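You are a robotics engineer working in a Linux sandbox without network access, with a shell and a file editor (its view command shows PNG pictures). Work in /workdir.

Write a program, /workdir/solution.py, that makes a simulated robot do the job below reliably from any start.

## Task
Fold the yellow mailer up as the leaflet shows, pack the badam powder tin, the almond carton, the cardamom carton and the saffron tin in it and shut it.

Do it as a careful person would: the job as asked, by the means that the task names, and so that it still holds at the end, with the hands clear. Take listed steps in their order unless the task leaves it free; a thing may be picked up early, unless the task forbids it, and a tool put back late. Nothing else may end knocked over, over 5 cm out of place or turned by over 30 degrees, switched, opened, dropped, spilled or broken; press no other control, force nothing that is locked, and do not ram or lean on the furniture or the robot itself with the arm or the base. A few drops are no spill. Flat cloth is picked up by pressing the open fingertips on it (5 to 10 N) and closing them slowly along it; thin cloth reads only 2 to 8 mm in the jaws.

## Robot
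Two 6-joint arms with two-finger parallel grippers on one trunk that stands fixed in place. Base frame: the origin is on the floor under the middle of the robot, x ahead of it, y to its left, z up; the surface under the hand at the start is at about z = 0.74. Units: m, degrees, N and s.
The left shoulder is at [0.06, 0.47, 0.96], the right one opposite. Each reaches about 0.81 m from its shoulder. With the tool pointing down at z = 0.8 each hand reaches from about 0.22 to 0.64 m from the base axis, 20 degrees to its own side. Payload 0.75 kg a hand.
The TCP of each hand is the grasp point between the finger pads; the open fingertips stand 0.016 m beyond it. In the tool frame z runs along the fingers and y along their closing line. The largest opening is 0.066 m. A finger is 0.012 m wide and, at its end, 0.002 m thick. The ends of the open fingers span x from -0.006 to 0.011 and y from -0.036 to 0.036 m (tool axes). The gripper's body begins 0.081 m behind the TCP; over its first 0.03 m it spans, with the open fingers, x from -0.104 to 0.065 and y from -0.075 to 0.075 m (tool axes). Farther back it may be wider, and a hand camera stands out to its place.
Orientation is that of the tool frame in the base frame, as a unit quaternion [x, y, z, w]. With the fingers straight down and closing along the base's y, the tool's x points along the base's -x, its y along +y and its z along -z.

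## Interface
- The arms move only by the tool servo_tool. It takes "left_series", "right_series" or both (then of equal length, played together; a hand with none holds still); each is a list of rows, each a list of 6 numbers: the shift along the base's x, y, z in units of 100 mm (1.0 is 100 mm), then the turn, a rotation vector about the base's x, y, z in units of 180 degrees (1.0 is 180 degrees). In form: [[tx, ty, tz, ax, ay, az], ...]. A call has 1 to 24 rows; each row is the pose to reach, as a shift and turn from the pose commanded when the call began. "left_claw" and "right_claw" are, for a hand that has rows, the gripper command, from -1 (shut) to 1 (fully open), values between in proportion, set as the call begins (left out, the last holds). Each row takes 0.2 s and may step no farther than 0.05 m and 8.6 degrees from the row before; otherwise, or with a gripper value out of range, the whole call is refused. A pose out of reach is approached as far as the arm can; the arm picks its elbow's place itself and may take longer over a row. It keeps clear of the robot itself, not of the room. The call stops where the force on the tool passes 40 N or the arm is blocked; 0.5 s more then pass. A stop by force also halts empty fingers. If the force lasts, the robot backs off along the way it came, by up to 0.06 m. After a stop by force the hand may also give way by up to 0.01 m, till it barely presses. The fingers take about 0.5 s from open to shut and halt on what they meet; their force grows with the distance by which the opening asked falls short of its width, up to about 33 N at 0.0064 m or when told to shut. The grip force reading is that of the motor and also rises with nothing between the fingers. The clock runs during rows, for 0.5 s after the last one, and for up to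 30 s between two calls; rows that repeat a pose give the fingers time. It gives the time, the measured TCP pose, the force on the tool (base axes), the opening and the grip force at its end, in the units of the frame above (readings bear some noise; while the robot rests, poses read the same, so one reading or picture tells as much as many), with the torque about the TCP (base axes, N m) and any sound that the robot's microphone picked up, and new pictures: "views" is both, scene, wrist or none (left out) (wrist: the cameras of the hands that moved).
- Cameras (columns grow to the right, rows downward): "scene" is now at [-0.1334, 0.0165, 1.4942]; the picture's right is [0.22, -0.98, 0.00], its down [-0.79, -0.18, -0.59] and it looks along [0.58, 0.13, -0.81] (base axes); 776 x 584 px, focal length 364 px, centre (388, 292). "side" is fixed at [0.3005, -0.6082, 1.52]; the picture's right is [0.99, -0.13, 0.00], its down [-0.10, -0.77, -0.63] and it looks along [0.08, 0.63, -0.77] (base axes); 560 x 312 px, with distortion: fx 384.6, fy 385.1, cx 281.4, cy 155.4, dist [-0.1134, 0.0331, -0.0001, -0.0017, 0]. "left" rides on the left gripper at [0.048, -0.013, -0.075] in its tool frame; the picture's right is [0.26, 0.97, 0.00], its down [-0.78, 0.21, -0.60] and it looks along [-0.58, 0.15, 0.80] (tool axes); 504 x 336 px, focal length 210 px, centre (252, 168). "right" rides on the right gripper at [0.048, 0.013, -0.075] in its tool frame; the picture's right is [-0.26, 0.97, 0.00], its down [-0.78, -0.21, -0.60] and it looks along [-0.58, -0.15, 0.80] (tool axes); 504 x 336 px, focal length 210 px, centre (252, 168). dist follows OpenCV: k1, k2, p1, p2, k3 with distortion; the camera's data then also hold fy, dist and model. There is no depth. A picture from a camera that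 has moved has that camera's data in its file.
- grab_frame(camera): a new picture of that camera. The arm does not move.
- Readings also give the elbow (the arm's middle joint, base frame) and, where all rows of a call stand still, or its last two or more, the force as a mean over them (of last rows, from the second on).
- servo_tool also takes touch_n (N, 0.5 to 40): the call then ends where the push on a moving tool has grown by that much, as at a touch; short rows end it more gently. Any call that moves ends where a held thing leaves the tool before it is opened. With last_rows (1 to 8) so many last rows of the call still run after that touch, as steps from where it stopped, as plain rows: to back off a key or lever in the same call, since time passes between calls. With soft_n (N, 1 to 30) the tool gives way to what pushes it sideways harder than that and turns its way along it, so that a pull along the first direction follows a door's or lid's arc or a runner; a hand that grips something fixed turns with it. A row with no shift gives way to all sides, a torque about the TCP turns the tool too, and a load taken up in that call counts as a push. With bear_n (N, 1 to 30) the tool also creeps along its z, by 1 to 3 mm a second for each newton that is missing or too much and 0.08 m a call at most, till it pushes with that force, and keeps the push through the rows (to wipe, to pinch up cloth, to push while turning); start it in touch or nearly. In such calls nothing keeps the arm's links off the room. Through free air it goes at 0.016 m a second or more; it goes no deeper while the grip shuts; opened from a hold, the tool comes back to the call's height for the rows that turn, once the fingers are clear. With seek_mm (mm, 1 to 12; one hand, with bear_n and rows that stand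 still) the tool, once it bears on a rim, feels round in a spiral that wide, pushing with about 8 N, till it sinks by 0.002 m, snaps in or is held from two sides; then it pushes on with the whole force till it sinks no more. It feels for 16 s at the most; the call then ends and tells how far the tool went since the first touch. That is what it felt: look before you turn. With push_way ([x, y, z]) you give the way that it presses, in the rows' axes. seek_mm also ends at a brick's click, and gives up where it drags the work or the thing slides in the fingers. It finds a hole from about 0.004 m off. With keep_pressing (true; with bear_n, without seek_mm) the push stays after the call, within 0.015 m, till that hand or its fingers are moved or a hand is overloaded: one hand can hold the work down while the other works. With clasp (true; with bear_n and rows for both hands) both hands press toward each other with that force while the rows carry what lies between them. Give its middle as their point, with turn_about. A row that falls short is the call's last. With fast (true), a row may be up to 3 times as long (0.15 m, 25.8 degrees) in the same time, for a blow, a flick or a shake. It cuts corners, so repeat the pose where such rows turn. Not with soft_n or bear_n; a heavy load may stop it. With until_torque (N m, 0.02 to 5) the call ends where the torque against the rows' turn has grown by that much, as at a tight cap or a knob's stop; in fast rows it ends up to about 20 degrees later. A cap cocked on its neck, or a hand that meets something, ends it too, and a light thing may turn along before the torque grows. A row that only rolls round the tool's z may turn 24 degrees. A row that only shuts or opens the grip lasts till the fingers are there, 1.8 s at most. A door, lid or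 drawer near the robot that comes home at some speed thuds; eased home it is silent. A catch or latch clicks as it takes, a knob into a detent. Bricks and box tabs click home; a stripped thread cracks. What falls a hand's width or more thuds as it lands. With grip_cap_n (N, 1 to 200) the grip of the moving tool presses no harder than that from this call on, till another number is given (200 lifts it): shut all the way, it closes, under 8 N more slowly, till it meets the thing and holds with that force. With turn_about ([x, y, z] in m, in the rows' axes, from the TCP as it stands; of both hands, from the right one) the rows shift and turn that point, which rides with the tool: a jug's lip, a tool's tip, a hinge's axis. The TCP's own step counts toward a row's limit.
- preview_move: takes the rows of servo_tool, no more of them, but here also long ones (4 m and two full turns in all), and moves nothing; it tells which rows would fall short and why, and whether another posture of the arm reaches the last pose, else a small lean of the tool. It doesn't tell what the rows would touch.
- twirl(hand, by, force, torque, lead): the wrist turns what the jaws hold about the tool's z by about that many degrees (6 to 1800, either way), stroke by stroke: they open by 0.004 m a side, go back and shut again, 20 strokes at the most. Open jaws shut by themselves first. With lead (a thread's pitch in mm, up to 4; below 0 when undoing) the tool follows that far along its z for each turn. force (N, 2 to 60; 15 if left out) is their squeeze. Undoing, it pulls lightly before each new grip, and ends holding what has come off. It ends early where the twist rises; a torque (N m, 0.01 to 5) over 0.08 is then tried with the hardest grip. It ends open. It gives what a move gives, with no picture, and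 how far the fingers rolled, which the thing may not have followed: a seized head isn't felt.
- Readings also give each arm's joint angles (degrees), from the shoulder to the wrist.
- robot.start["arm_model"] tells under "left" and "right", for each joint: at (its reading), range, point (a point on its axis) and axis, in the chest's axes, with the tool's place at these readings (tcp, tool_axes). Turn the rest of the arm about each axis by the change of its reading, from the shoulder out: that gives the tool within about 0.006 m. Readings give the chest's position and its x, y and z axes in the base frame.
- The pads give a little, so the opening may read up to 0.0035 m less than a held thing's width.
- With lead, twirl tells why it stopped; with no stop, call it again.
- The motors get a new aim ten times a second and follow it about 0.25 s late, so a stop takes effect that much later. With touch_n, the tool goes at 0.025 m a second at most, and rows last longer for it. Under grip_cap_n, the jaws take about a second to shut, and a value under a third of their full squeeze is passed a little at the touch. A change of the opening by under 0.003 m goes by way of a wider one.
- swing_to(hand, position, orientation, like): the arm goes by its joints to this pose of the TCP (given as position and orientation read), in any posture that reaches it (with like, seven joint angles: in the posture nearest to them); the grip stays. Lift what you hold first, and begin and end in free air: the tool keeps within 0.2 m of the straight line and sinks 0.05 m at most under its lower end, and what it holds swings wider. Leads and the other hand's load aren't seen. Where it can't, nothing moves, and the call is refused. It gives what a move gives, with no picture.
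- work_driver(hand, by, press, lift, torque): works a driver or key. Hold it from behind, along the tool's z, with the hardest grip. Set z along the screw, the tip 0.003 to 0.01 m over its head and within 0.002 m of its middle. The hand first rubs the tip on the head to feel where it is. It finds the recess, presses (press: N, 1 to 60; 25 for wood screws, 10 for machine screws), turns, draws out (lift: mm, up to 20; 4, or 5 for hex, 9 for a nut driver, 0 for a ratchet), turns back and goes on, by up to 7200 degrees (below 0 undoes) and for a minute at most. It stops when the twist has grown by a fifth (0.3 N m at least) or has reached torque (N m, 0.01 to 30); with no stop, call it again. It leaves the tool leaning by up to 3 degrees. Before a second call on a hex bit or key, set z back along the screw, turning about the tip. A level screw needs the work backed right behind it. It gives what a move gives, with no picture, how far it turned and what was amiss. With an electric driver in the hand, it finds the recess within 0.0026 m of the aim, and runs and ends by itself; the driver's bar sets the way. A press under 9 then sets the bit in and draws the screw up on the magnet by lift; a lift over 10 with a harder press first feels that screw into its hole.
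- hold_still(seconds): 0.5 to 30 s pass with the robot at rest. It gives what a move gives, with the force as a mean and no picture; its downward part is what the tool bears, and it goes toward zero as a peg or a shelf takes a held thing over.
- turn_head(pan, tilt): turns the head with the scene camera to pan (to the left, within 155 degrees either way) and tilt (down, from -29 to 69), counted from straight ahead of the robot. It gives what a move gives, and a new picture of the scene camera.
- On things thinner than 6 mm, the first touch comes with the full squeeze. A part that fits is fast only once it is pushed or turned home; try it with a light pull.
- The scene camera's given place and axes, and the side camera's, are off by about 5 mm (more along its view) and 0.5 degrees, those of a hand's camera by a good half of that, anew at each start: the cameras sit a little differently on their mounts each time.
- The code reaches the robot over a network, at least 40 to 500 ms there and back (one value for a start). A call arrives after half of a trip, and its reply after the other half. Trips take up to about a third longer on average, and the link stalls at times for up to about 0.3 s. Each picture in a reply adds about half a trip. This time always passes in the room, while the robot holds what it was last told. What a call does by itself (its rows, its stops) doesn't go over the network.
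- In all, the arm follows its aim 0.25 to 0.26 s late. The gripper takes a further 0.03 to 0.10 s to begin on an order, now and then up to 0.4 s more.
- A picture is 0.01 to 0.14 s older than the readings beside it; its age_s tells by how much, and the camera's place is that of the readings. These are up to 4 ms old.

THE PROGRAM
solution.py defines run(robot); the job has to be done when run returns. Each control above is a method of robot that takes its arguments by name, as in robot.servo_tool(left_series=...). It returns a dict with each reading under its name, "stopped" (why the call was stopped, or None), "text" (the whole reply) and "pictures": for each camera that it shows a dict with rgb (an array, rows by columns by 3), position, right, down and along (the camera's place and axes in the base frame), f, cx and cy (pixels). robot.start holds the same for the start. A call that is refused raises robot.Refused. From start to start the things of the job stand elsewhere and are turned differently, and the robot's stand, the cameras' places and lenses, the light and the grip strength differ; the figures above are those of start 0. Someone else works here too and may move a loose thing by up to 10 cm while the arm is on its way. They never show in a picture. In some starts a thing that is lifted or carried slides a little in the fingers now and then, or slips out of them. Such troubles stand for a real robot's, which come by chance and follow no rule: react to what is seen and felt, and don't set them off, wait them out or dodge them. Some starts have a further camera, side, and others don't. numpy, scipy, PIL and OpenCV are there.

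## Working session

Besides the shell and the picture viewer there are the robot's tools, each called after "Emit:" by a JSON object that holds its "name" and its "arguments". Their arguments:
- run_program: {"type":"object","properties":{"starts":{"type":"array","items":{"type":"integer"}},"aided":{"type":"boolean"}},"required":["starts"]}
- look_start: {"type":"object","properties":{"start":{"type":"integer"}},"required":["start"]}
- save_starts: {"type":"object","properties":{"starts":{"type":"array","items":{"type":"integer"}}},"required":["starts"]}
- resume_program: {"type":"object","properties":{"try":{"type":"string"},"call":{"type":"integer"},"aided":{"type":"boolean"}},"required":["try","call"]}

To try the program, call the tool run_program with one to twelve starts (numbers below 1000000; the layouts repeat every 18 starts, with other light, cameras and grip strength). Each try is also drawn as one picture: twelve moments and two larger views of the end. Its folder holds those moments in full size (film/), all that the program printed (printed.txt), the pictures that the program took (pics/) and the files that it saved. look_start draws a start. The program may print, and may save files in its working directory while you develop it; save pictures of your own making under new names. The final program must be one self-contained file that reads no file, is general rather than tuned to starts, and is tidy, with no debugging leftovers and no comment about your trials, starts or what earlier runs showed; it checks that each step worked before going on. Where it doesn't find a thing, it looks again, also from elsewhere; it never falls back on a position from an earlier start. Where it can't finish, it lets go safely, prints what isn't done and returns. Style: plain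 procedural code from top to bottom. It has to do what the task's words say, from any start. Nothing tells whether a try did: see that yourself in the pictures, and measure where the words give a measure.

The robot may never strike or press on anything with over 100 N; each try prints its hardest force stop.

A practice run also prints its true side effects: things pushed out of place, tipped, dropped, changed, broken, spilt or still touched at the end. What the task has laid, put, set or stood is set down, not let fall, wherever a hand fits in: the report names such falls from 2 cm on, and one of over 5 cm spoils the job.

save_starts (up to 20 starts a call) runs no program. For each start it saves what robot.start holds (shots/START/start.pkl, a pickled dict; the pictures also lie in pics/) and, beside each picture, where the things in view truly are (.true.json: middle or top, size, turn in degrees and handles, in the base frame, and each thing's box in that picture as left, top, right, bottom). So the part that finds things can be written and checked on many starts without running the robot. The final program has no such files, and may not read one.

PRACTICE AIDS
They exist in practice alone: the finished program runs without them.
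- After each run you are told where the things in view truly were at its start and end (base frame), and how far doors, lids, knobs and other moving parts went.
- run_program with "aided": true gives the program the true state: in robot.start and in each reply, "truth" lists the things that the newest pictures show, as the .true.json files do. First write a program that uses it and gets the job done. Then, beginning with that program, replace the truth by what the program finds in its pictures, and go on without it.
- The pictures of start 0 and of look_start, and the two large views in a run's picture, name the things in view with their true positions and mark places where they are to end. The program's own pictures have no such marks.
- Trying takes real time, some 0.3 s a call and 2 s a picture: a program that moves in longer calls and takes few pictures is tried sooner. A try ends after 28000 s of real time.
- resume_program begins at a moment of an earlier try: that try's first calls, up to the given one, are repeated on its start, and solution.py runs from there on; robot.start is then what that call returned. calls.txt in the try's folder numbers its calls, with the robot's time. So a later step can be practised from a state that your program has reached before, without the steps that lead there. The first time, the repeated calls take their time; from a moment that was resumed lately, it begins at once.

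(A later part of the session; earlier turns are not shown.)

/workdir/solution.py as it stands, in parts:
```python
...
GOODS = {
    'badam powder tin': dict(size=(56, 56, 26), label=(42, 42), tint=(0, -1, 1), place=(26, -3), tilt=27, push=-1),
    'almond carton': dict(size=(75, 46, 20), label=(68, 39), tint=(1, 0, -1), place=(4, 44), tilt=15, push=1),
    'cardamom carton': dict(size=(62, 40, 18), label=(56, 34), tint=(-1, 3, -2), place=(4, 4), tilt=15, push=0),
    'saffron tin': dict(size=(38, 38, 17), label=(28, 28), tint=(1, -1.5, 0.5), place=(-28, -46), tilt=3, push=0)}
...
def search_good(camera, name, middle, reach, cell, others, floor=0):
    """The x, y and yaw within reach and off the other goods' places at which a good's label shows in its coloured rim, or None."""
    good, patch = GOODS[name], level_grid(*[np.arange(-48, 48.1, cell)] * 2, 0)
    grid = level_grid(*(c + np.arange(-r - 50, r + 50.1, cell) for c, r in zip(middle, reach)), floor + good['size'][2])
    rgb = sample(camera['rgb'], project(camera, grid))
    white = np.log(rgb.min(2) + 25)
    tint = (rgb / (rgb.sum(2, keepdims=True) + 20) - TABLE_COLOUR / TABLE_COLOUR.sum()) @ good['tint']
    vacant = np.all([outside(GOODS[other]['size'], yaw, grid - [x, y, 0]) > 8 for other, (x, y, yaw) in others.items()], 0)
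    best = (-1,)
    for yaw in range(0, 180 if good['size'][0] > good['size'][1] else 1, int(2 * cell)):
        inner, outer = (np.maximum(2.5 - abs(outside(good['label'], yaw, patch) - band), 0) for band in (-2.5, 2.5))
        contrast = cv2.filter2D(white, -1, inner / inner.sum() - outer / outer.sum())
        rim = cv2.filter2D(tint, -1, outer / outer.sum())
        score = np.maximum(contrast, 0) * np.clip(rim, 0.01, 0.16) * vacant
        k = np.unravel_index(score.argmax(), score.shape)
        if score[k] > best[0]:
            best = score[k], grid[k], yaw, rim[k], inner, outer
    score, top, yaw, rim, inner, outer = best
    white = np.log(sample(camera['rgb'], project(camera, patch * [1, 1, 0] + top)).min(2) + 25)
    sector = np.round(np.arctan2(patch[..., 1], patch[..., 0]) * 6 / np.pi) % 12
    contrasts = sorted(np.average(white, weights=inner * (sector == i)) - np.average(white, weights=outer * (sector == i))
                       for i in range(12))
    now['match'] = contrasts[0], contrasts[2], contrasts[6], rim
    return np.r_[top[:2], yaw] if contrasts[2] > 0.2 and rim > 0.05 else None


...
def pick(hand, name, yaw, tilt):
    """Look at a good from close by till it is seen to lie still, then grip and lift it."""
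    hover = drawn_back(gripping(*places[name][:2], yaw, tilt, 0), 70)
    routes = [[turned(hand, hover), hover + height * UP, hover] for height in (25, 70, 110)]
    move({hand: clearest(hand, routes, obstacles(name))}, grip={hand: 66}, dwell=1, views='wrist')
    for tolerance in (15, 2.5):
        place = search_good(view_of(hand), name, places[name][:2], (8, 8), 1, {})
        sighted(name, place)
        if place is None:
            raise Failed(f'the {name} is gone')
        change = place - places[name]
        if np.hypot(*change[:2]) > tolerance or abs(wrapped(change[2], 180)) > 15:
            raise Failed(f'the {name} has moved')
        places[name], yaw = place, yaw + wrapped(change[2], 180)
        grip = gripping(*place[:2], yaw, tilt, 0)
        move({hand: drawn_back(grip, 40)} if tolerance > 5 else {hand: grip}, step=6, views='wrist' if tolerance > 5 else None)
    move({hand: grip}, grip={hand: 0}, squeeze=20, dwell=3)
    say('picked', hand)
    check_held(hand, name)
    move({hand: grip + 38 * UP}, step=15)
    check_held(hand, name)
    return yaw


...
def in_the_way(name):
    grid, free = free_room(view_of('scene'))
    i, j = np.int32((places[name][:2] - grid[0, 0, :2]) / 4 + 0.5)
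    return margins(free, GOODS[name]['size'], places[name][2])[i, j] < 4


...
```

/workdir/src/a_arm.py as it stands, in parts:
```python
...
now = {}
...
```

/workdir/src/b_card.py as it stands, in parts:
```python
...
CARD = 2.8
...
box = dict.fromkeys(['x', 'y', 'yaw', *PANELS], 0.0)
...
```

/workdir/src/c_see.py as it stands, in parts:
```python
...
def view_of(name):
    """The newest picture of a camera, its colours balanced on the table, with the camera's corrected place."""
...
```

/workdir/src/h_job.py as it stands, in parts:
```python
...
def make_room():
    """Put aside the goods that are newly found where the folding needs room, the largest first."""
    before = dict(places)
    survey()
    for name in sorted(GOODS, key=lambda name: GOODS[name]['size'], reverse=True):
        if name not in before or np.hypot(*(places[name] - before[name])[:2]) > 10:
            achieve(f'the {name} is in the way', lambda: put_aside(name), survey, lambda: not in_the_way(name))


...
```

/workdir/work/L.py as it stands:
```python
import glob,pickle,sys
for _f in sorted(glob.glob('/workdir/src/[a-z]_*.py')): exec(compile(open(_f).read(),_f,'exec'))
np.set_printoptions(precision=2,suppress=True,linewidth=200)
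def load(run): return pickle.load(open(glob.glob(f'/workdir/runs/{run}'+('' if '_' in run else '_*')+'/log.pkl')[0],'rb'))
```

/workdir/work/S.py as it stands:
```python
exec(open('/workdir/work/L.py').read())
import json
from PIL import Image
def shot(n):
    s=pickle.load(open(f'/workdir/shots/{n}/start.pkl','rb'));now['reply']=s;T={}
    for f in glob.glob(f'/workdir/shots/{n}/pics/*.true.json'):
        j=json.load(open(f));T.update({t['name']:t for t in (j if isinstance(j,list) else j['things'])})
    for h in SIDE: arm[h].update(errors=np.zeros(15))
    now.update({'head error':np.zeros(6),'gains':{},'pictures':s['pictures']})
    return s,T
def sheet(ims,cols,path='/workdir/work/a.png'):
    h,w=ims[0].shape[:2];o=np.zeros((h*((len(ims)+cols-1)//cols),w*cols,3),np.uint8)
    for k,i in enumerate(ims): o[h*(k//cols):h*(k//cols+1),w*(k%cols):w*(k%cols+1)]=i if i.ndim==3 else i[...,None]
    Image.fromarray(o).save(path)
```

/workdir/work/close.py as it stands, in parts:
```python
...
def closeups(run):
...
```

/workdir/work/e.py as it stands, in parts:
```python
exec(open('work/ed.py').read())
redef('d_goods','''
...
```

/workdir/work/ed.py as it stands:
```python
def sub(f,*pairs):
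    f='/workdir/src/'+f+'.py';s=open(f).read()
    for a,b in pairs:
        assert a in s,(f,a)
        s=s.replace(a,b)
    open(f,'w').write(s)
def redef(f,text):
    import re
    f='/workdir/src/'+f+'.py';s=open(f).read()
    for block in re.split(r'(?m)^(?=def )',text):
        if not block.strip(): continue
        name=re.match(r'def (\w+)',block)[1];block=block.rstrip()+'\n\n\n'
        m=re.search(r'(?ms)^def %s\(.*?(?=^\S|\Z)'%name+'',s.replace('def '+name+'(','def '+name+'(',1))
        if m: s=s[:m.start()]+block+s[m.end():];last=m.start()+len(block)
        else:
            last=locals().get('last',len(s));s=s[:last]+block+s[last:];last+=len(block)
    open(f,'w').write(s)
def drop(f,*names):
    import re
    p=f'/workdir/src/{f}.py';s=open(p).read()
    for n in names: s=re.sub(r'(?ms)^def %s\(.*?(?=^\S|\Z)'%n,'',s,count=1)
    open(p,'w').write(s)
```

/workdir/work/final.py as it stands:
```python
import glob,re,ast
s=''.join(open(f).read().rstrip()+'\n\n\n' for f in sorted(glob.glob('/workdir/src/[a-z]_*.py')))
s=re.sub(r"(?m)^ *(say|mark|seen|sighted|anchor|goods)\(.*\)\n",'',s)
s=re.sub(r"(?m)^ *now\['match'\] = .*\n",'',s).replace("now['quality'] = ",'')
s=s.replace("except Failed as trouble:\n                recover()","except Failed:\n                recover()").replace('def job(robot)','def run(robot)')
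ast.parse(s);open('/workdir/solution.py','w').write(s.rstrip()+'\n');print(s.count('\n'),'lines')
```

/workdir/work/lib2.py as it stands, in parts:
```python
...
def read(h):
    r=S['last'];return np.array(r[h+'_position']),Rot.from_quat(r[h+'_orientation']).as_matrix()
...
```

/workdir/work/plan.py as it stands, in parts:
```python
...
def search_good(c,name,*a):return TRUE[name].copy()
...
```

View /workdir/work/a.png

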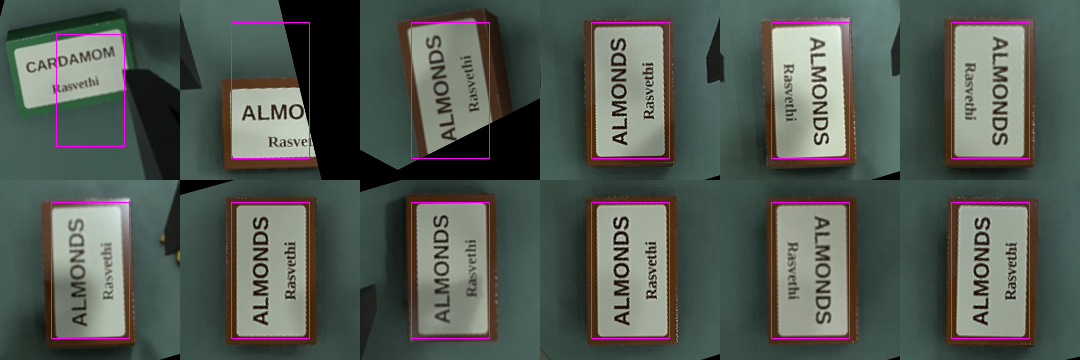

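```bash
cd /workdir && cat > work/t.py <<'E'
exec(open('/workdir/work/S.py').read())
from multiprocessing import Pool
cv2.setNumThreads(1)
D=pickle.load(open('/workdir/work/closeups.pkl','rb'))
H=[]
for d in sorted(glob.glob('runs/094_*')+glob.glob('runs/088_*')+glob.glob('runs/100_*')):
    f=sorted(glob.glob(d+'/pics/*_scene.png'))[1][:-4];p=json.load(open(f+'.json'));p['rgb']=np.array(Image.open(f+'.png').convert('RGB'))
    now.update({'pictures':{'scene':p},'gains':{},'head error':np.zeros(6)});c=view_of('scene')
    H+=[(g,c,search_good(c,g,(430,-50),(200,430),2,{})) for g in GOODS]
print('head missed',sum(h[2] is None for h in H))
def one(a):
    name,lab=a;GOODS[name]['label']=lab;C=[];S=[]
    for run,n,nm,c,p,ins,b in D:
        if nm!=name or ins: continue
        search_good(dict(c,rgb=c['rgb'].astype(np.float32)),name,p[:2],(8,8),1,{});C.append(now['match'])
    for g,c,p in H:
        if g==name and p is not None: search_good(c,g,p[:2],(9,9),2,{});S.append(now['match'])
    C,S=np.array(C),np.array(S)
    return '%s %s close %s med %.2f tint %.2f| head %s med %.2f tint %.2f'%(name[:3],lab,np.sort(C[:,1])[:4],np.median(C[:,1]),np.sort(C[:,3])[2],np.sort(S[:,1])[:2],np.median(S[:,1]),S[:,3].min())
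A=[('almond carton',l) for l in((68,39),(66,37),(65,36),(64,35))]+[('cardamom carton',l) for l in((56,34),(54,32),(53,31),(52,30))]+[('badam powder tin',(l,l)) for l in(44,42,40)]+[('saffron tin',(l,l)) for l in(30,28,26)]
print(*Pool(4).map(one,A),sep='\n')
E
python3 work/t.py
```

```text
head missed 0
alm (68, 39) close [0.   0.07 0.21 0.27] med 0.57 tint 0.19| head [0.47 0.52] med 0.67 tint 0.16
alm (66, 37) close [0.   0.32 0.5  0.58] med 0.97 tint 0.24| head [0.52 0.56] med 0.74 tint 0.16
alm (65, 36) close [0.   0.26 0.63 0.72] med 1.04 tint 0.25| head [0.37 0.39] med 0.76 tint 0.15
alm (64, 35) close [0.12 0.41 0.65 0.65] med 1.07 tint 0.26| head [0.32 0.32] med 0.70 tint 0.15
car (56, 34) close [-0.02  0.5   0.5   0.52] med 0.70 tint 0.16| head [0.36 0.4 ] med 0.69 tint 0.14
car (54, 32) close [0.65 0.78 0.79 0.8 ] med 0.90 tint 0.27| head [0.08 0.11] med 0.65 tint 0.14
car (53, 31) close [0.72 0.77 0.78 0.78] med 0.92 tint 0.29| head [-0.11 -0.08] med 0.45 tint 0.13
car (52, 30) close [0.7  0.71 0.73 0.73] med 0.87 tint 0.29| head [-0.15 -0.09] med 0.30 tint 0.14
bad (44, 44) close [0.58 0.62 0.65 0.66] med 0.96 tint 0.22| head [0.53 0.6 ] med 0.82 tint 0.12
bad (42, 42) close [0.66 0.68 0.69 0.73] med 0.99 tint 0.22| head [0.3  0.35] med 0.75 tint 0.11
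bad (40, 40) close [0.49 0.52 0.55 0.56] med 0.81 tint 0.18| head [0.12 0.12] med 0.42 tint 0.09
saf (30, 30) close [0.68 0.69 0.71 0.72] med 0.87 tint 0.34| head [0.47 0.49] med 0.63 tint 0.18
saf (28, 28) close [0.79 0.81 0.83 0.83] med 1.10 tint 0.39| head [0.34 0.42] med 0.59 tint 0.17
saf (26, 26) close [0.65 0.66 0.7  0.71] med 0.99 tint 0.37| head [0.21 0.25] med 0.39 tint 0.16
```

```bash
cd /workdir && python3 - <<'E'
exec(open('work/ed.py').read())
sub('d_goods',("label=(68, 39)","label=(65, 36)"),("label=(56, 34)","label=(54, 32)"),
("for band in (-2.5, 2.5))","for band in (cell - 3.5, cell + 1.5))"),("for tolerance in (15, 2.5):","for tolerance in (15, 3.5):"))
sub('h_job',("lambda: not in_the_way(name))","lambda: not in_the_way(name), 6)"))
E
cat > work/t.py <<'E'
exec(open('/workdir/work/S.py').read())
D=pickle.load(open('/workdir/work/closeups.pkl','rb'));last=None;ch=[];I={};F=[];got={}
for run,n,name,c,p,ins,b in D:
    c=dict(c,rgb=c['rgb'].astype(np.float32));box.update(b)
    if ins:
        o=got.setdefault(run,{});q=search_good(c,name,(b['x'],b['y']),(20,45),1.5,{k:v for k,v in o.items() if k!=name},CARD);I.setdefault(name,[]).append((round(float(now['match'][1]),2),round(float(now['match'][3]),2),run[:3]+run[-3:],n))
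        if q is not None: o[name]=q
        for g in GOODS:
            if g not in o: search_good(c,g,(b['x'],b['y']),(20,45),1.5,o,CARD);F.append((round(float(now['match'][1]),2),g[:3],run[-3:],n))
        continue
    q=search_good(c,name,p[:2],(8,8),1,{})
    if last and last[0]==run and n-last[1]==1 and q is not None and last[2] is not None: ch.append(np.hypot(*(q-last[2])[:2]))
    last=run,n,q
print('change',np.sort(ch)[-10:])
for k,v in I.items(): print(k,len(v),sorted(v)[:7])
print('false',len(F),sorted(F)[-4:])
E
python3 work/t.py; python3 work/shots.py 9000 9040
```

```text
change [ 1.41  1.41  1.41  1.41  1.41  1.41  1.41  1.41 52.   64.4 ]
almond carton 40 [(-0.24, 0.45, '087408', 296), (-0.19, 0.44, '086316', 516), (-0.18, 0.44, '086316', 436), (-0.17, 0.44, '086316', 476), (-0.17, 0.47, '087407', 330), (-0.16, 0.44, '086316', 396), (-0.09, 0.44, '086316', 356)]
cardamom carton 35 [(-0.13, 0.24, '086315', 423), (-0.12, 0.24, '086315', 369), (-0.12, 0.25, '086315', 387), (-0.12, 0.26, '086315', 351), (-0.1, 0.24, '086315', 405), (-0.08, 0.23, '086315', 367), (-0.06, 0.27, '086315', 421)]
badam powder tin 25 [(0.32, 0.13, '086310', 372), (0.43, 0.14, '086314', 411), (0.43, 0.14, '087411', 384), (0.44, 0.15, '086307', 411), (0.45, 0.14, '086308', 441), (0.46, 0.14, '087316', 377), (0.47, 0.15, '087408', 359)]
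saffron tin 36 [(-0.13, 0.09, '087404', 388), (-0.03, 0.12, '087401', 395), (-0.01, 0.12, '086314', 427), (0.01, 0.09, '087401', 393), (0.02, 0.09, '086314', 429), (0.03, 0.09, '087404', 390), (0.13, 0.21, '086306', 408)]
false 249 [(0.13, 'saf', '306', 408), (0.17, 'car', '505', 382), (0.17, 'saf', '308', 460), (0.18, 'car', '505', 401)]
min close 227 0.9790794979079498 q 0.9790794979079498 off max [18.75 13.38]
badam powder tin err max 5.6 contrast [0.64 0.68 0.68] tint [0.11 0.13 0.14] missed [(9014, -0.08, 0.09), (9028, -0.04, 0.08), (9032, -0.07, 0.09)]
almond carton err max 6.5 contrast [0.23 0.26 0.59] tint [0.14 0.16 0.16] missed [(9003, -0.01, 0.1)]
cardamom carton err max 14.9 contrast [0.2  0.37 0.45] tint [0.14 0.15 0.15] missed [(9021, 0.02, 0.13), (9028, 0.08, 0.17), (9039, 0.15, 0.16)]
saffron tin err max 6.3 contrast [0.46 0.49 0.49] tint [0.19 0.19 0.19] missed [(9008, 0.16, 0.15)]
gains [0.82 0.9  0.88] [1.49 1.59 1.67]
```

```bash
cd /workdir && python3 work/final.py && python3 -c "import solution" && wc -l solution.py && grep -n "say(\|truth\|open(\|pickle" solution.py; cp -r src old/src_102; cp solution.py old/solution_102.py
```

```text
1451 lines
1449 solution.py
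```

```bash
cd /workdir && sed -n 1,520p solution.py
```

```text
"""Fold the yellow mailer, pack the four goods in it and shut it.

Lengths are in mm, angles in degrees and forces in N. Creases spring back, so each one is folded past its
final angle and held there. Every step is checked with the cameras and repeated if it has not worked.
"""
import re
from contextlib import suppress
from itertools import product

import cv2
import numpy as np
from scipy.optimize import least_squares
from scipy.spatial.transform import Rotation

SIDE = {'left': 1, 'right': -1}
OTHER = {'left': 'right', 'right': 'left'}
TABLE = 740.0
UPPER_ARM, FOREARM, HAND = np.array([59.6, 0, 300]), 300.0, 199.8
JOINT_STIFFNESS = np.array([130, 125, 200, 60, 60, 20])
SAG = np.array([[0, 0.0032, 0, 0, 0, 0], [0, 0.00267, 0.00137, 0, 0, 0], [0, 0.184, 0.094, 0.49, 0.27, 0]])
TIP = np.array([2.5, 0, 16])
UP, PUSH = np.eye(7)[[2, 6]]
DOWN = np.diag([-1.0, 1, -1])
arm = {'left': {}, 'right': {}}
now = {}


class Failed(Exception):
    pass


# Moving the arms

def turn(vector):
    return cv2.Rodrigues(np.radians(np.asarray(vector, float)))[0]


def rx(a):
    return turn([a, 0, 0])


def ry(a):
    return turn([0, a, 0])


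def rz(a):
    return turn([0, 0, a])


def turn_vector(R):
    return np.degrees(Rotation.from_matrix(R).as_rotvec())


def wrapped(angle, period=360):
    return (angle + period / 2) % period - period / 2


def forward(hand, q):
    """TCP place and axes at the six joint angles, with each joint's point and axis."""
    s = SIDE[hand]
    shoulder = np.array([60, 470 * s, 960])
    R0 = rz(-s * q[0])
    R1 = R0 @ ry(q[1])
    R2 = R1 @ ry(q[2] - 90)
    R3 = R2 @ rx(-s * q[3])
    R = R3 @ ry(q[4]) @ rx(-s * q[5]) @ ry(90)
    elbow = shoulder + R1 @ UPPER_ARM
    wrist = elbow + FOREARM * R2[:, 0]
    points = np.array([shoulder, shoulder, elbow, wrist, wrist, wrist])
    axes = np.array([[0, 0, -s], R0[:, 1], R0[:, 1], -s * R2[:, 0], R3[:, 1], -s * R[:, 2]])
    return wrist + HAND * R[:, 2], R, points, axes


def inverse(hand, p, R):
    """Joint angles for a TCP pose, or None beyond the arm's reach."""
    s = SIDE[hand]
    w = p - HAND * R[:, 2] - [60, 470 * s, 960]
    d, upper = np.linalg.norm(w), np.linalg.norm(UPPER_ARM)
    if d > upper + FOREARM - 1:
        return None
    heading = np.degrees(np.arctan2(w[1], w[0]))
    rise = np.degrees(np.arcsin(w[2] / d))
    a = np.degrees(np.arccos((upper ** 2 + d * d - FOREARM ** 2) / (2 * upper * d)))
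    b = np.degrees(np.arccos((FOREARM ** 2 + d * d - upper ** 2) / (2 * FOREARM * d)))
    lift = 90 - rise - a - np.degrees(np.arctan2(UPPER_ARM[0], UPPER_ARM[2]))
    rest = (rz(heading) @ ry(b - rise)).T @ R @ ry(-90)
    roll, pitch, spin = Rotation.from_matrix(rest).as_euler('XYX', degrees=True)
    return np.array([-s * heading, lift, 90 + b - rise - lift, -s * roll, pitch, -s * spin])


def sag_and_friction(hand, q, push=0):
    """Degrees by which each joint gives under the arm's weight and a downward push, and by which it sticks."""
    p, R, points, axes = forward(hand, q)
    levers = np.array([points[2] - points[1], points[3] - points[2], R[:, 2]])
    sag = (np.cross(levers, [0, 0, -1]) @ axes.T * SAG).sum(0)
    give = np.degrees(np.cross(axes, p + R @ TIP - points)[:, 2] / 1000 * push / JOINT_STIFFNESS)
    return sag + give, [0.15, 0.36, 0.37, 0.07, 0.19, 0.17] + np.array([0, 0.55, 0.1, 0.45, 0, 0]) * abs(sag)


def true_tool(hand, q, errors=None):
    """Where the TCP really is at these joint readings."""
    errors = arm[hand]['errors'] if errors is None else errors
    p, R = forward(hand, q + errors[:6])[:2]
    return p + errors[6:9], R


def body_margin(hand):
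    """How much nearer to its own body the robot takes a hand to be than it is."""
    return max(arm[hand]['errors'][6], 0)


def axes_of(pose):
    """A pose is the fingertips' x, y, z, the lean of the fingers along x and y, the yaw and the downward push."""
    return turn([pose[4], -pose[3], 0]) @ rz(pose[5]) @ DOWN


def joints_for(hand, pose):
    R, errors = axes_of(pose), arm[hand]['errors']
    q = inverse(hand, pose[:3] - R @ TIP - errors[6:9], R)
    if q is None:
        return None
    q = q - errors[:6]
    return q if max(abs(q[3]), abs(q[5])) < 173 and 3 < q[4] < 125 and q[1] < 70 else None


def read_joints(hand):
    reply = now['reply']
    R = Rotation.from_quat(reply[hand + '_orientation']).as_matrix()
    q = np.delete(reply[hand + '_joint angles'], 2)
    fine = inverse(hand, 1000 * np.array(reply[hand + '_position']), R)
    return fine if fine is not None and abs(fine - q).max() < 0.5 else q


def pose_of(tip, R, near_yaw):
    z = R[:, 2]
    lean = z[:2] / max(np.hypot(*z[:2]), 1e-9) * np.degrees(np.arccos(min(-z[2], 1)))
    level = turn([lean[1], -lean[0], 0]).T @ R @ DOWN
    return np.r_[tip, lean, near_yaw + wrapped(np.degrees(np.arctan2(level[1, 0], level[0, 0])) - near_yaw), 0]


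def read_pose(hand):
    p, R = true_tool(hand, read_joints(hand))
    return pose_of(p + R @ TIP, R, arm[hand]['pose'][5])


def opening(hand):
    return 1000 * now['reply'][hand + '_gripper_width']


def holding_command(hand):
    """About what the robot commands to keep an arm where it stopped."""
    q = read_joints(hand)
    arm[hand]['synced'] = False
    return forward(hand, q - sag_and_friction(hand, q)[0])[:2]


def take_over(hand):
    """Carry on from where the arm is."""
    arm[hand].update(pose=read_pose(hand), q=read_joints(hand), sent=holding_command(hand))


def sync(hand):
    """In free air, command an arm to where it is, so that the pose that rows count from is known again."""
    if not arm[hand]['synced']:
        reply, q = now['reply'], read_joints(hand)
        ask('swing_to', hand=hand, position=reply[hand + '_position'], orientation=reply[hand + '_orientation'],
            like=reply[hand + '_joint angles'])
        arm[hand].update(sent=forward(hand, q)[:2], synced=True)


def rows_through(paths, step, swing):
    """Commands that take the hands through their waypoints together, with sag and friction made up for."""
    rows = {hand: [] for hand in paths}
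    for i in range(1, max(map(len, paths.values()))):
        legs = {hand: path[[min(i - 1, len(path) - 1), min(i, len(path) - 1)]] for hand, path in paths.items()}
        n = max(max(np.linalg.norm((b - a)[:3]) / step, np.linalg.norm((b - a)[3:]) / swing) for a, b in legs.values())
        for hand, (a, b) in legs.items():
            for pose in np.linspace(a, b, int(n) + 2)[1:]:
                q = joints_for(hand, pose)
                if q is None:
                    raise Failed(f'the {hand} hand cannot reach {pose.round()}')
                last = rows[hand][-1] if rows[hand] else arm[hand]
                play = np.clip(last['play'] + (q - last['q']) / 0.15, -1, 1)
                sag, friction = sag_and_friction(hand, q, pose[6])
                rows[hand].append(dict(pose=pose, q=q, play=play, sent=forward(hand, q - sag + friction * play)[:2]))
                (p0, R0), (p1, R1) = last['sent'], rows[hand][-1]['sent']
                if np.linalg.norm(p1 - p0) > 49 or np.linalg.norm(turn_vector(R1 @ R0.T)) > 8.4:
                    return rows_through(paths, 0.8 * step, 0.8 * swing)
    return rows


def series(hand, rows):
    p0, R0 = arm[hand]['sent']
    return [np.r_[(row['sent'][0] - p0) / 100, turn_vector(row['sent'][1] @ R0.T) / 180].tolist() for row in rows]


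def move(paths, step=30, swing=6, dwell=0, grip=None, squeeze=200, views=None):
    """Take the hands through their waypoints; grip maps a hand to its opening in mm."""
    rows = rows_through({hand: np.vstack([arm[hand]['pose'], path]) for hand, path in paths.items()}, step, swing)
    rows = {hand: mine + mine[-1:] * dwell for hand, mine in rows.items()}
    done, count = 0, len(next(iter(rows.values())))
    while done < count:
        end = min(done + 24, count)
        call = dict(views=views) if views and end == count else {}
        for hand in rows:
            call[hand + '_series'] = series(hand, rows[hand][done:end])
            if grip and hand in grip:
                call.update({hand + '_claw': float(np.clip(grip[hand] / 33 - 1, -1, 1)), 'grip_cap_n': squeeze})
        reply = ask('servo_tool', **call)
        for hand in rows:
            arm[hand].update(rows[hand][end - 1])
        released = re.search(r'row (\d+).*left the tool', reply['stopped'] or '')
        if released:
            end = done + max(int(released[1]) - 2, 0)
            for hand in SIDE:
                rows.setdefault(hand, [{key: arm[hand][key] for key in ('pose', 'q', 'play', 'sent')}] * count)
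                arm[hand]['sent'] = holding_command(hand)
        elif reply['stopped'] or any('out of reach' in key for key in reply):
            for hand in SIDE if reply['stopped'] else rows:
                take_over(hand)
            raise Failed(reply['stopped'] or 'a pose was out of reach')
        done = end


def ask(control, **arguments):
    try:
        reply = getattr(now['robot'], control)(**arguments)
    except now['robot'].Refused as refusal:
        raise Failed(str(refusal))
    if 'clock' in reply:
        now['reply'] = reply
    now['pictures'].update(reply.get('pictures') or {})
    now['clicks'] += str(reply.get('heard')).count('click')
    return reply


def begin(robot):
    now.update({'robot': robot, 'reply': robot.start, 'clicks': 0, 'pictures': {}, 'gains': {}, 'head error': np.zeros(6)})
    for hand in SIDE:
        arm[hand].update(errors=np.zeros(15), play=np.zeros(6), pose=np.zeros(7), loaded=False)
        take_over(hand)
        sync(hand)


def turned(hand, pose):
    """The hand's present pose, turned toward the yaw of the given one."""
    return np.r_[arm[hand]['pose'][:5], np.clip(pose[5], -150, 150), 0]


def press(poses, force=10):
    """Hold the card down with shut fingers."""
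    move({hand: [turned(hand, pose), drawn_back(pose, 45) + 35 * UP, pose + 10 * UP] for hand, pose in poses.items()},
         grip=dict.fromkeys(poses, 0))
    move({hand: [pose, pose + force * PUSH] for hand, pose in poses.items()}, step=4, swing=2.5)


def rise(hands, height, **options):
    """Stop pushing and lift the hands to at least this height over the table."""
    poses = {hand: arm[hand]['pose'] * (1 - PUSH) for hand in hands}
    move({hand: [pose, pose + UP * max(TABLE + height - pose[2], 0)] for hand, pose in poses.items()}, **options)
    for hand in hands:
        sync(hand)


def drawn_back(pose, distance):
    return pose - np.r_[distance * axes_of(pose)[:, 2], 0, 0, 0, 0]


def let_go(hand, distance=70, width=50):
    pose = arm[hand]['pose'] * (1 - PUSH)
    if arm[hand]['pose'][6]:
        move({hand: pose})
    move({hand: pose}, grip={hand: width})
    move({hand: drawn_back(pose, distance)})


# The mailer's shape

def panel_table():
    """Each panel's parent, a point of its crease, the way it extends from there, and its outline on the flat blank."""
    def both_halves(half):
        return half + [(u, -v) for u, v in half[::-1]]

    ear = [(70, 104.8), (70, 166.2), (111, 166.2), (124, 142.5), (126.7, 104.8)]
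    tabbed = [(-62.8, 178.1), (-60, 238.3), (-47, 238.3), (-46, 241), (-24, 241), (-23, 238.3)]
    panels = {
        'base': (None, (0, 0), (1, 0), both_halves([(-66.5, 108.2), (66.5, 108.2)])),
        'front wall': ('base', (-66.5, 0), (-1, 0), both_halves([(-119, 3), (-123, 8), (-129, 11), (-129, 104.8), (-66.5, 104.8)])),
        'back wall': ('base', (66.5, 0), (1, 0), both_halves([(66.5, 104.8), (129.1, 104.8)])),
        'lid': ('back wall', (129.1, 0), (1, 0), both_halves([(129.1, 96.8), (259.1, 96.8)])),
        'tuck flap': ('lid', (259.1, 0), (1, 0), both_halves([(259.1, 92), (295, 92), (305, 89.2), (312.2, 82), (315, 72)]))}
    for side, s in SIDE.items():
        for name, parent, outline in (
                ('front ear', 'front wall', [(-u, v) for u, v in ear[::-1]]),
                ('back ear', 'back wall', ear),
                ('lid wing', 'lid', [(132, 96.8), (133.3, 105), (141, 117.7), (160, 134.3), (186, 150), (233.5, 150), (252, 96.8)]),
                ('outer wall', 'base', [(-66.5, 108.2), (-66.5, 171.3), (66.5, 171.3), (66.5, 108.2)]),
                ('wall top', side + ' outer wall', [(-62.8, 171.3), (-62.8, 178.1), (62.8, 178.1), (62.8, 171.3)]),
                ('inner wall', side + ' wall top', tabbed + [(-u, v) for u, v in tabbed[::-1]])):
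            panels[f'{side} {name}'] = (parent, (0, s * outline[0][1]), (0, s), [(u, s * v) for u, v in outline[::s]])
    return panels


def rim_of(outline):
    """Points along an outline's longer edges, each on the lower face, on the upper face and a step further along."""
    corners, rim = np.c_[outline, np.zeros(len(outline))], []
    for a, b in zip(corners, np.roll(corners, -1, 0)):
        length = np.linalg.norm(b - a)
        n = int(length / 5) if length > 7.2 else 0
        rim += [a + (i + 0.5) / n * (b - a) + [[0, 0, 0], [0, 0, CARD], (b - a) / length] for i in range(n)]
    return np.array(rim)


CARD = 2.8
PANELS = panel_table()
RIMS = {name: rim_of(panel[3]) for name, panel in PANELS.items()}
CUT_EDGES = {name: rim[(rim[:, 0, :2] - PANELS[name][1]) @ PANELS[name][2] > 1] for name, rim in RIMS.items()
             if name.endswith(('ear', 'wing', 'flap', 'front wall', 'inner wall'))}
FACES = {name: np.array([[(u, v, w) for u, v in panel[3]] for w in (0, CARD)]) for name, panel in PANELS.items()}
box = dict.fromkeys(['x', 'y', 'yaw', *PANELS], 0.0)
locked = set()


def at(u, v, w, lean_u=0, lean_v=0, yaw=0):
    """A pose given in the mailer's frame: u runs from the base's middle toward the lid, v to the left, w up."""
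    R = rz(box['yaw'])
    return np.r_[R @ [u, v, w] + [box['x'], box['y'], TABLE], R[:2, :2] @ [lean_u, lean_v], yaw + box['yaw'], 0]


def on(hand, u, v, w, lean_u=0, lean_v=0, yaw=0):
    """A pose in the mailer's frame as written for the left side, mirrored for the right."""
    s = SIDE[hand]
    return at(u, s * v, w, lean_u, s * lean_v, s * yaw)


def in_box(point):
    return (point[..., :3] - [box['x'], box['y'], TABLE]) @ rz(box['yaw'])


def panel_frames(state):
    """The turn and shift that take each panel from the flat blank to its place, given the mailer's place and folds."""
    frames = {'base': (rz(state.get('yaw', 0)), np.array([state['x'], state['y'], TABLE]) if 'x' in state else np.zeros(3))}
    for name, (parent, crease, outward, outline) in list(PANELS.items())[1:]:
        R, t = frames[parent]
        bent = R @ turn(state.get(name, 0) * np.array([outward[1], -outward[0], 0]))
        frames[name] = bent, t + (R - bent) @ [*crease, CARD / 2]
    return frames


def placed(points, state):
    frames = panel_frames(state)
    return {name: mine @ frames[name][0].T + frames[name][1] for name, mine in points.items()}


def spot(name, point, angles):
    return placed({name: np.asarray(point)}, angles)[name]


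# Seeing the mailer

ERROR_SPREAD = np.array([1.2, 0.5, 0.5, 3.5, 3.5, 3.5, 16, 12, 2, 3, 3, 4, 0.3, 0.3, 0.3])
TABLE_COLOUR = np.array([65, 88, 80])
PLACE = ['x', 'y', 'yaw']
NEAR, MIDWAY, FAR = (338, 0, 0), (355, 0, 0), (435, 0, 0)
HEAD_TILT = 54


def shifted(camera, change):
    return dict(camera, p=camera['p'] + change[:3], R=turn(change[3:]) @ camera['R'])


def mounted(camera, errors):
    p, R = true_tool(camera['name'], camera['q'], errors)
    return dict(camera, p=p + R @ (camera['mount'][0] + errors[9:12]), R=R @ turn(errors[12:]) @ camera['mount'][1])


def project(camera, points):
    d = (points - camera['p']) @ camera['R']
    return d[..., :2] / np.maximum(d[..., 2:], 5) * camera['f'] + camera['centre']


def sample(image, pixels):
    pixels = np.asarray(pixels, np.float32)
    return cv2.remap(image, pixels[..., 0], pixels[..., 1], cv2.INTER_LINEAR)


def level_grid(x, y, height):
    return np.dstack(np.meshgrid(x, y, TABLE + height, indexing='ij'))


def view_of(name):
    """The newest picture of a camera, its colours balanced on the table, with the camera's corrected place."""
    picture = now['pictures'][name]
    camera = dict(name=name, f=picture['f'], centre=np.array([picture['cx'], picture['cy']]) - 0.5,
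                  p=1000 * np.array(picture['position']), R=np.array([picture['right'], picture['down'], picture['along']]).T)
    if name in SIDE:
        q = read_joints(name)
        p, R = forward(name, q)[:2]
        camera = mounted(dict(camera, q=q, mount=((camera['p'] - p) @ R, R.T @ camera['R'])), arm[name]['errors'])
    else:
        camera = shifted(camera, now['head error'])
    rgb = picture['rgb'].astype(np.float32)
    if name not in now['gains']:
        seen = sample(rgb[:180] if name in SIDE else rgb, project(camera, level_grid(np.arange(220, 660, 8), np.arange(-390, 290, 8), 0)))
        table = seen[(seen[..., 1] > 1.05 * seen[..., 0]) & (seen[..., 2] > 0.7 * seen[..., 1]) & (seen[..., 1] > 40)]
        if len(table) > 200:
            now['gains'][name] = np.float32(TABLE_COLOUR / np.median(table, 0))
    rgb *= now['gains'].get(name, 1)
    (r, g, b), light = cv2.split(rgb), rgb.sum(2) + 20
    yellow = cv2.GaussianBlur((np.minimum(r, 2.5 * g - 1.1 * r) - b) / light, (0, 0), 0.7)
    green = cv2.GaussianBlur((g - r) / light, (0, 0), 1)
    bare = (yellow < 0.1) & ((green > 0.04) | (light > 270))
    return dict(camera, rgb=rgb, green=green, warm=r - b, card=np.float32(yellow > 0.2) - bare)


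def silhouette(camera, state, shrink=1):
    mask = np.zeros(camera['card'][::shrink, ::shrink].shape, np.uint8)
    for corners in placed(FACES, state).values():
        pixels = np.int32(16 / shrink * project(camera, corners.reshape(-1, 3)))
        cv2.fillConvexPoly(mask, cv2.convexHull(pixels), 1, shift=4)
    return mask


def normals(rim):
    across = (rim[:, 2] - rim[:, 0])[:, ::-1] * [1, -1]
    return across / (np.linalg.norm(across, axis=1, keepdims=True) + 1e-9)


def match_edges(camera, state, reach):
    """Points of the mailer's outline by panel, where its edge is seen near each, and the outline's normals there."""
    pixels = project(camera, np.vstack(list(placed(RIMS, state).values())))
    mask = np.float32(silhouette(camera, state))
    normal = normals(pixels)
    across = ((pixels[:, 1] - pixels[:, 0]) * normal).sum(1)
    beside = sample(mask, pixels[:, :2].mean(1)[:, None] + (normal * (abs(across)[:, None] / 2 + 2.5))[:, None] * [[-1], [1]])
    outward = np.round(beside[:, 0] - beside[:, 1])
    normal *= outward[:, None]
    outer = np.arange(len(pixels)), np.int32(across * outward > 0)
    k = np.arange(-reach - 3, reach + 3.1, 0.5)
    line = pixels[outer][:, None] + normal[:, None] * k[:, None]
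    card, level = sample(camera['card'], line), sample(camera['warm'], line)
    fall = level[:, 4:-8] - level[:, 8:-4]
    score = fall * (card[:, :-12] > 0.5) * (card[:, 12:] < -0.5)
    weight = np.maximum(fall, 0) ** 2 * (abs(np.arange(fall.shape[1]) - score.argmax(1)[:, None]) <= 4)
    found = pixels[outer] + normal * ((weight * k[6:-6]).sum(1) / (weight.sum(1) + 1e-9))[:, None]
    good = score.max(1) > 4
    flat, owner = np.vstack(list(RIMS.values()))[outer], np.repeat(list(RIMS), [len(rim) for rim in RIMS.values()])
    return {name: flat[good & (owner == name)] for name in RIMS}, found[good], normal[good]


def edge_misfit(camera, state, matches):
    points, found, normal = matches
    return ((project(camera, np.vstack(list(placed(points, state).values()))) - found) * normal).sum(1)


def fit_camera(camera, reaches, stiffness):
    """The shift and turn of a camera that put the mailer's outline on the edges seen, and how well they do."""
    change = np.zeros(6)
    for reach in reaches:
        matches = match_edges(shifted(camera, change), box, reach)
        hold = np.maximum(stiffness, np.repeat([reach / 10 if reach > 10 else 0, 0], 3))
        fit = least_squares(lambda x: np.r_[edge_misfit(shifted(camera, x), box, matches), x * hold],
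                            change, loss='cauchy', f_scale=reach / 6)
        change = fit.x
    return change, fit.jac.T @ fit.jac, abs(fit.fun[:-6]) < 0.7


def fit_arm(hand, sightings):
    """The joint offsets, shift of the arm and error of the camera's mount that explain the sightings."""
    def misfit(errors):
        parts = [errors / ERROR_SPREAD]
        for seen, weight in sightings:
            model = mounted(seen, errors)
            parts.append(weight @ np.r_[model['p'] - seen['p'], turn_vector(model['R'] @ seen['R'].T)])
        return np.concatenate(parts)

    arm[hand]['errors'] = least_squares(misfit, arm[hand]['errors'], loss='soft_l1', x_scale=ERROR_SPREAD).x


def fit_mailer(cameras, reaches=(8, 5, 3, 3), folds=()):
    """Fit the mailer's place and these folds to its outline; gives the share of the outline that is explained."""
    names = PLACE + list(folds)
    first = np.array([box[name] for name in names])
    hold = np.r_[0.01, 0.01, 0.01, np.full(len(folds), 0.3)]

    def misfit(values):
        state = dict(box, **dict(zip(names, values)))
        return np.concatenate([(values - first) * hold] + [edge_misfit(camera, state, mine) for camera, mine in zip(cameras, matches)])

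    for reach in reaches:
        matches = [match_edges(camera, box, reach) for camera in cameras]
        fit = least_squares(misfit, [box[name] for name in names], loss='cauchy', f_scale=reach / 5, max_nfev=8)
        box.update(zip(names, fit.x))
    return (abs(fit.fun[len(names):]) < 1).sum() / max(len(fit.fun) - len(names), 80)


def scan_fold(cameras, name, reach):
    """Set a fold to the angle within reach that agrees best with the pictures."""
    for changes in (np.arange(-reach, reach + 1, 3), (-1, 0, 1)):
        box[name] += max(changes, key=lambda change: agreement(cameras, {**box, name: box[name] + change}) - 0.05 * abs(change))


def mailer_lies_still(tolerance):
    """Whether the head camera's newest picture shows the mailer where it was; if not, its new place is taken."""
    camera, before = view_of('scene'), dict(box)
    found = fit_mailer([camera]) > 0.6 or find_mailer(camera, before['yaw'] + np.arange(-45, 46, 3))
    if not found or max(abs(box[key] - before[key]) for key in PLACE) < tolerance:
        box.update(before)
    return box == before


def head_views():
    """Pictures of the table from the head camera, each with the hands and the head elsewhere."""
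    for pan, x, y in ((0, 340, 420), (15, 300, 340), (-15, 400, 460), (0, 300, 450)):
        yaws = {hand: (np.clip(arm[hand]['pose'][5], -140, 140), 0) for hand in SIDE}
        move({hand: [[x, s * y, 950, 0, 0, yaw, 0] for yaw in yaws[hand]] for hand, s in SIDE.items()}, grip=dict.fromkeys(SIDE, 66))
        ask('turn_head', pan=pan, tilt=HEAD_TILT)
        camera = view_of('scene')
        if pan:
            ask('turn_head', pan=0, tilt=HEAD_TILT)
```

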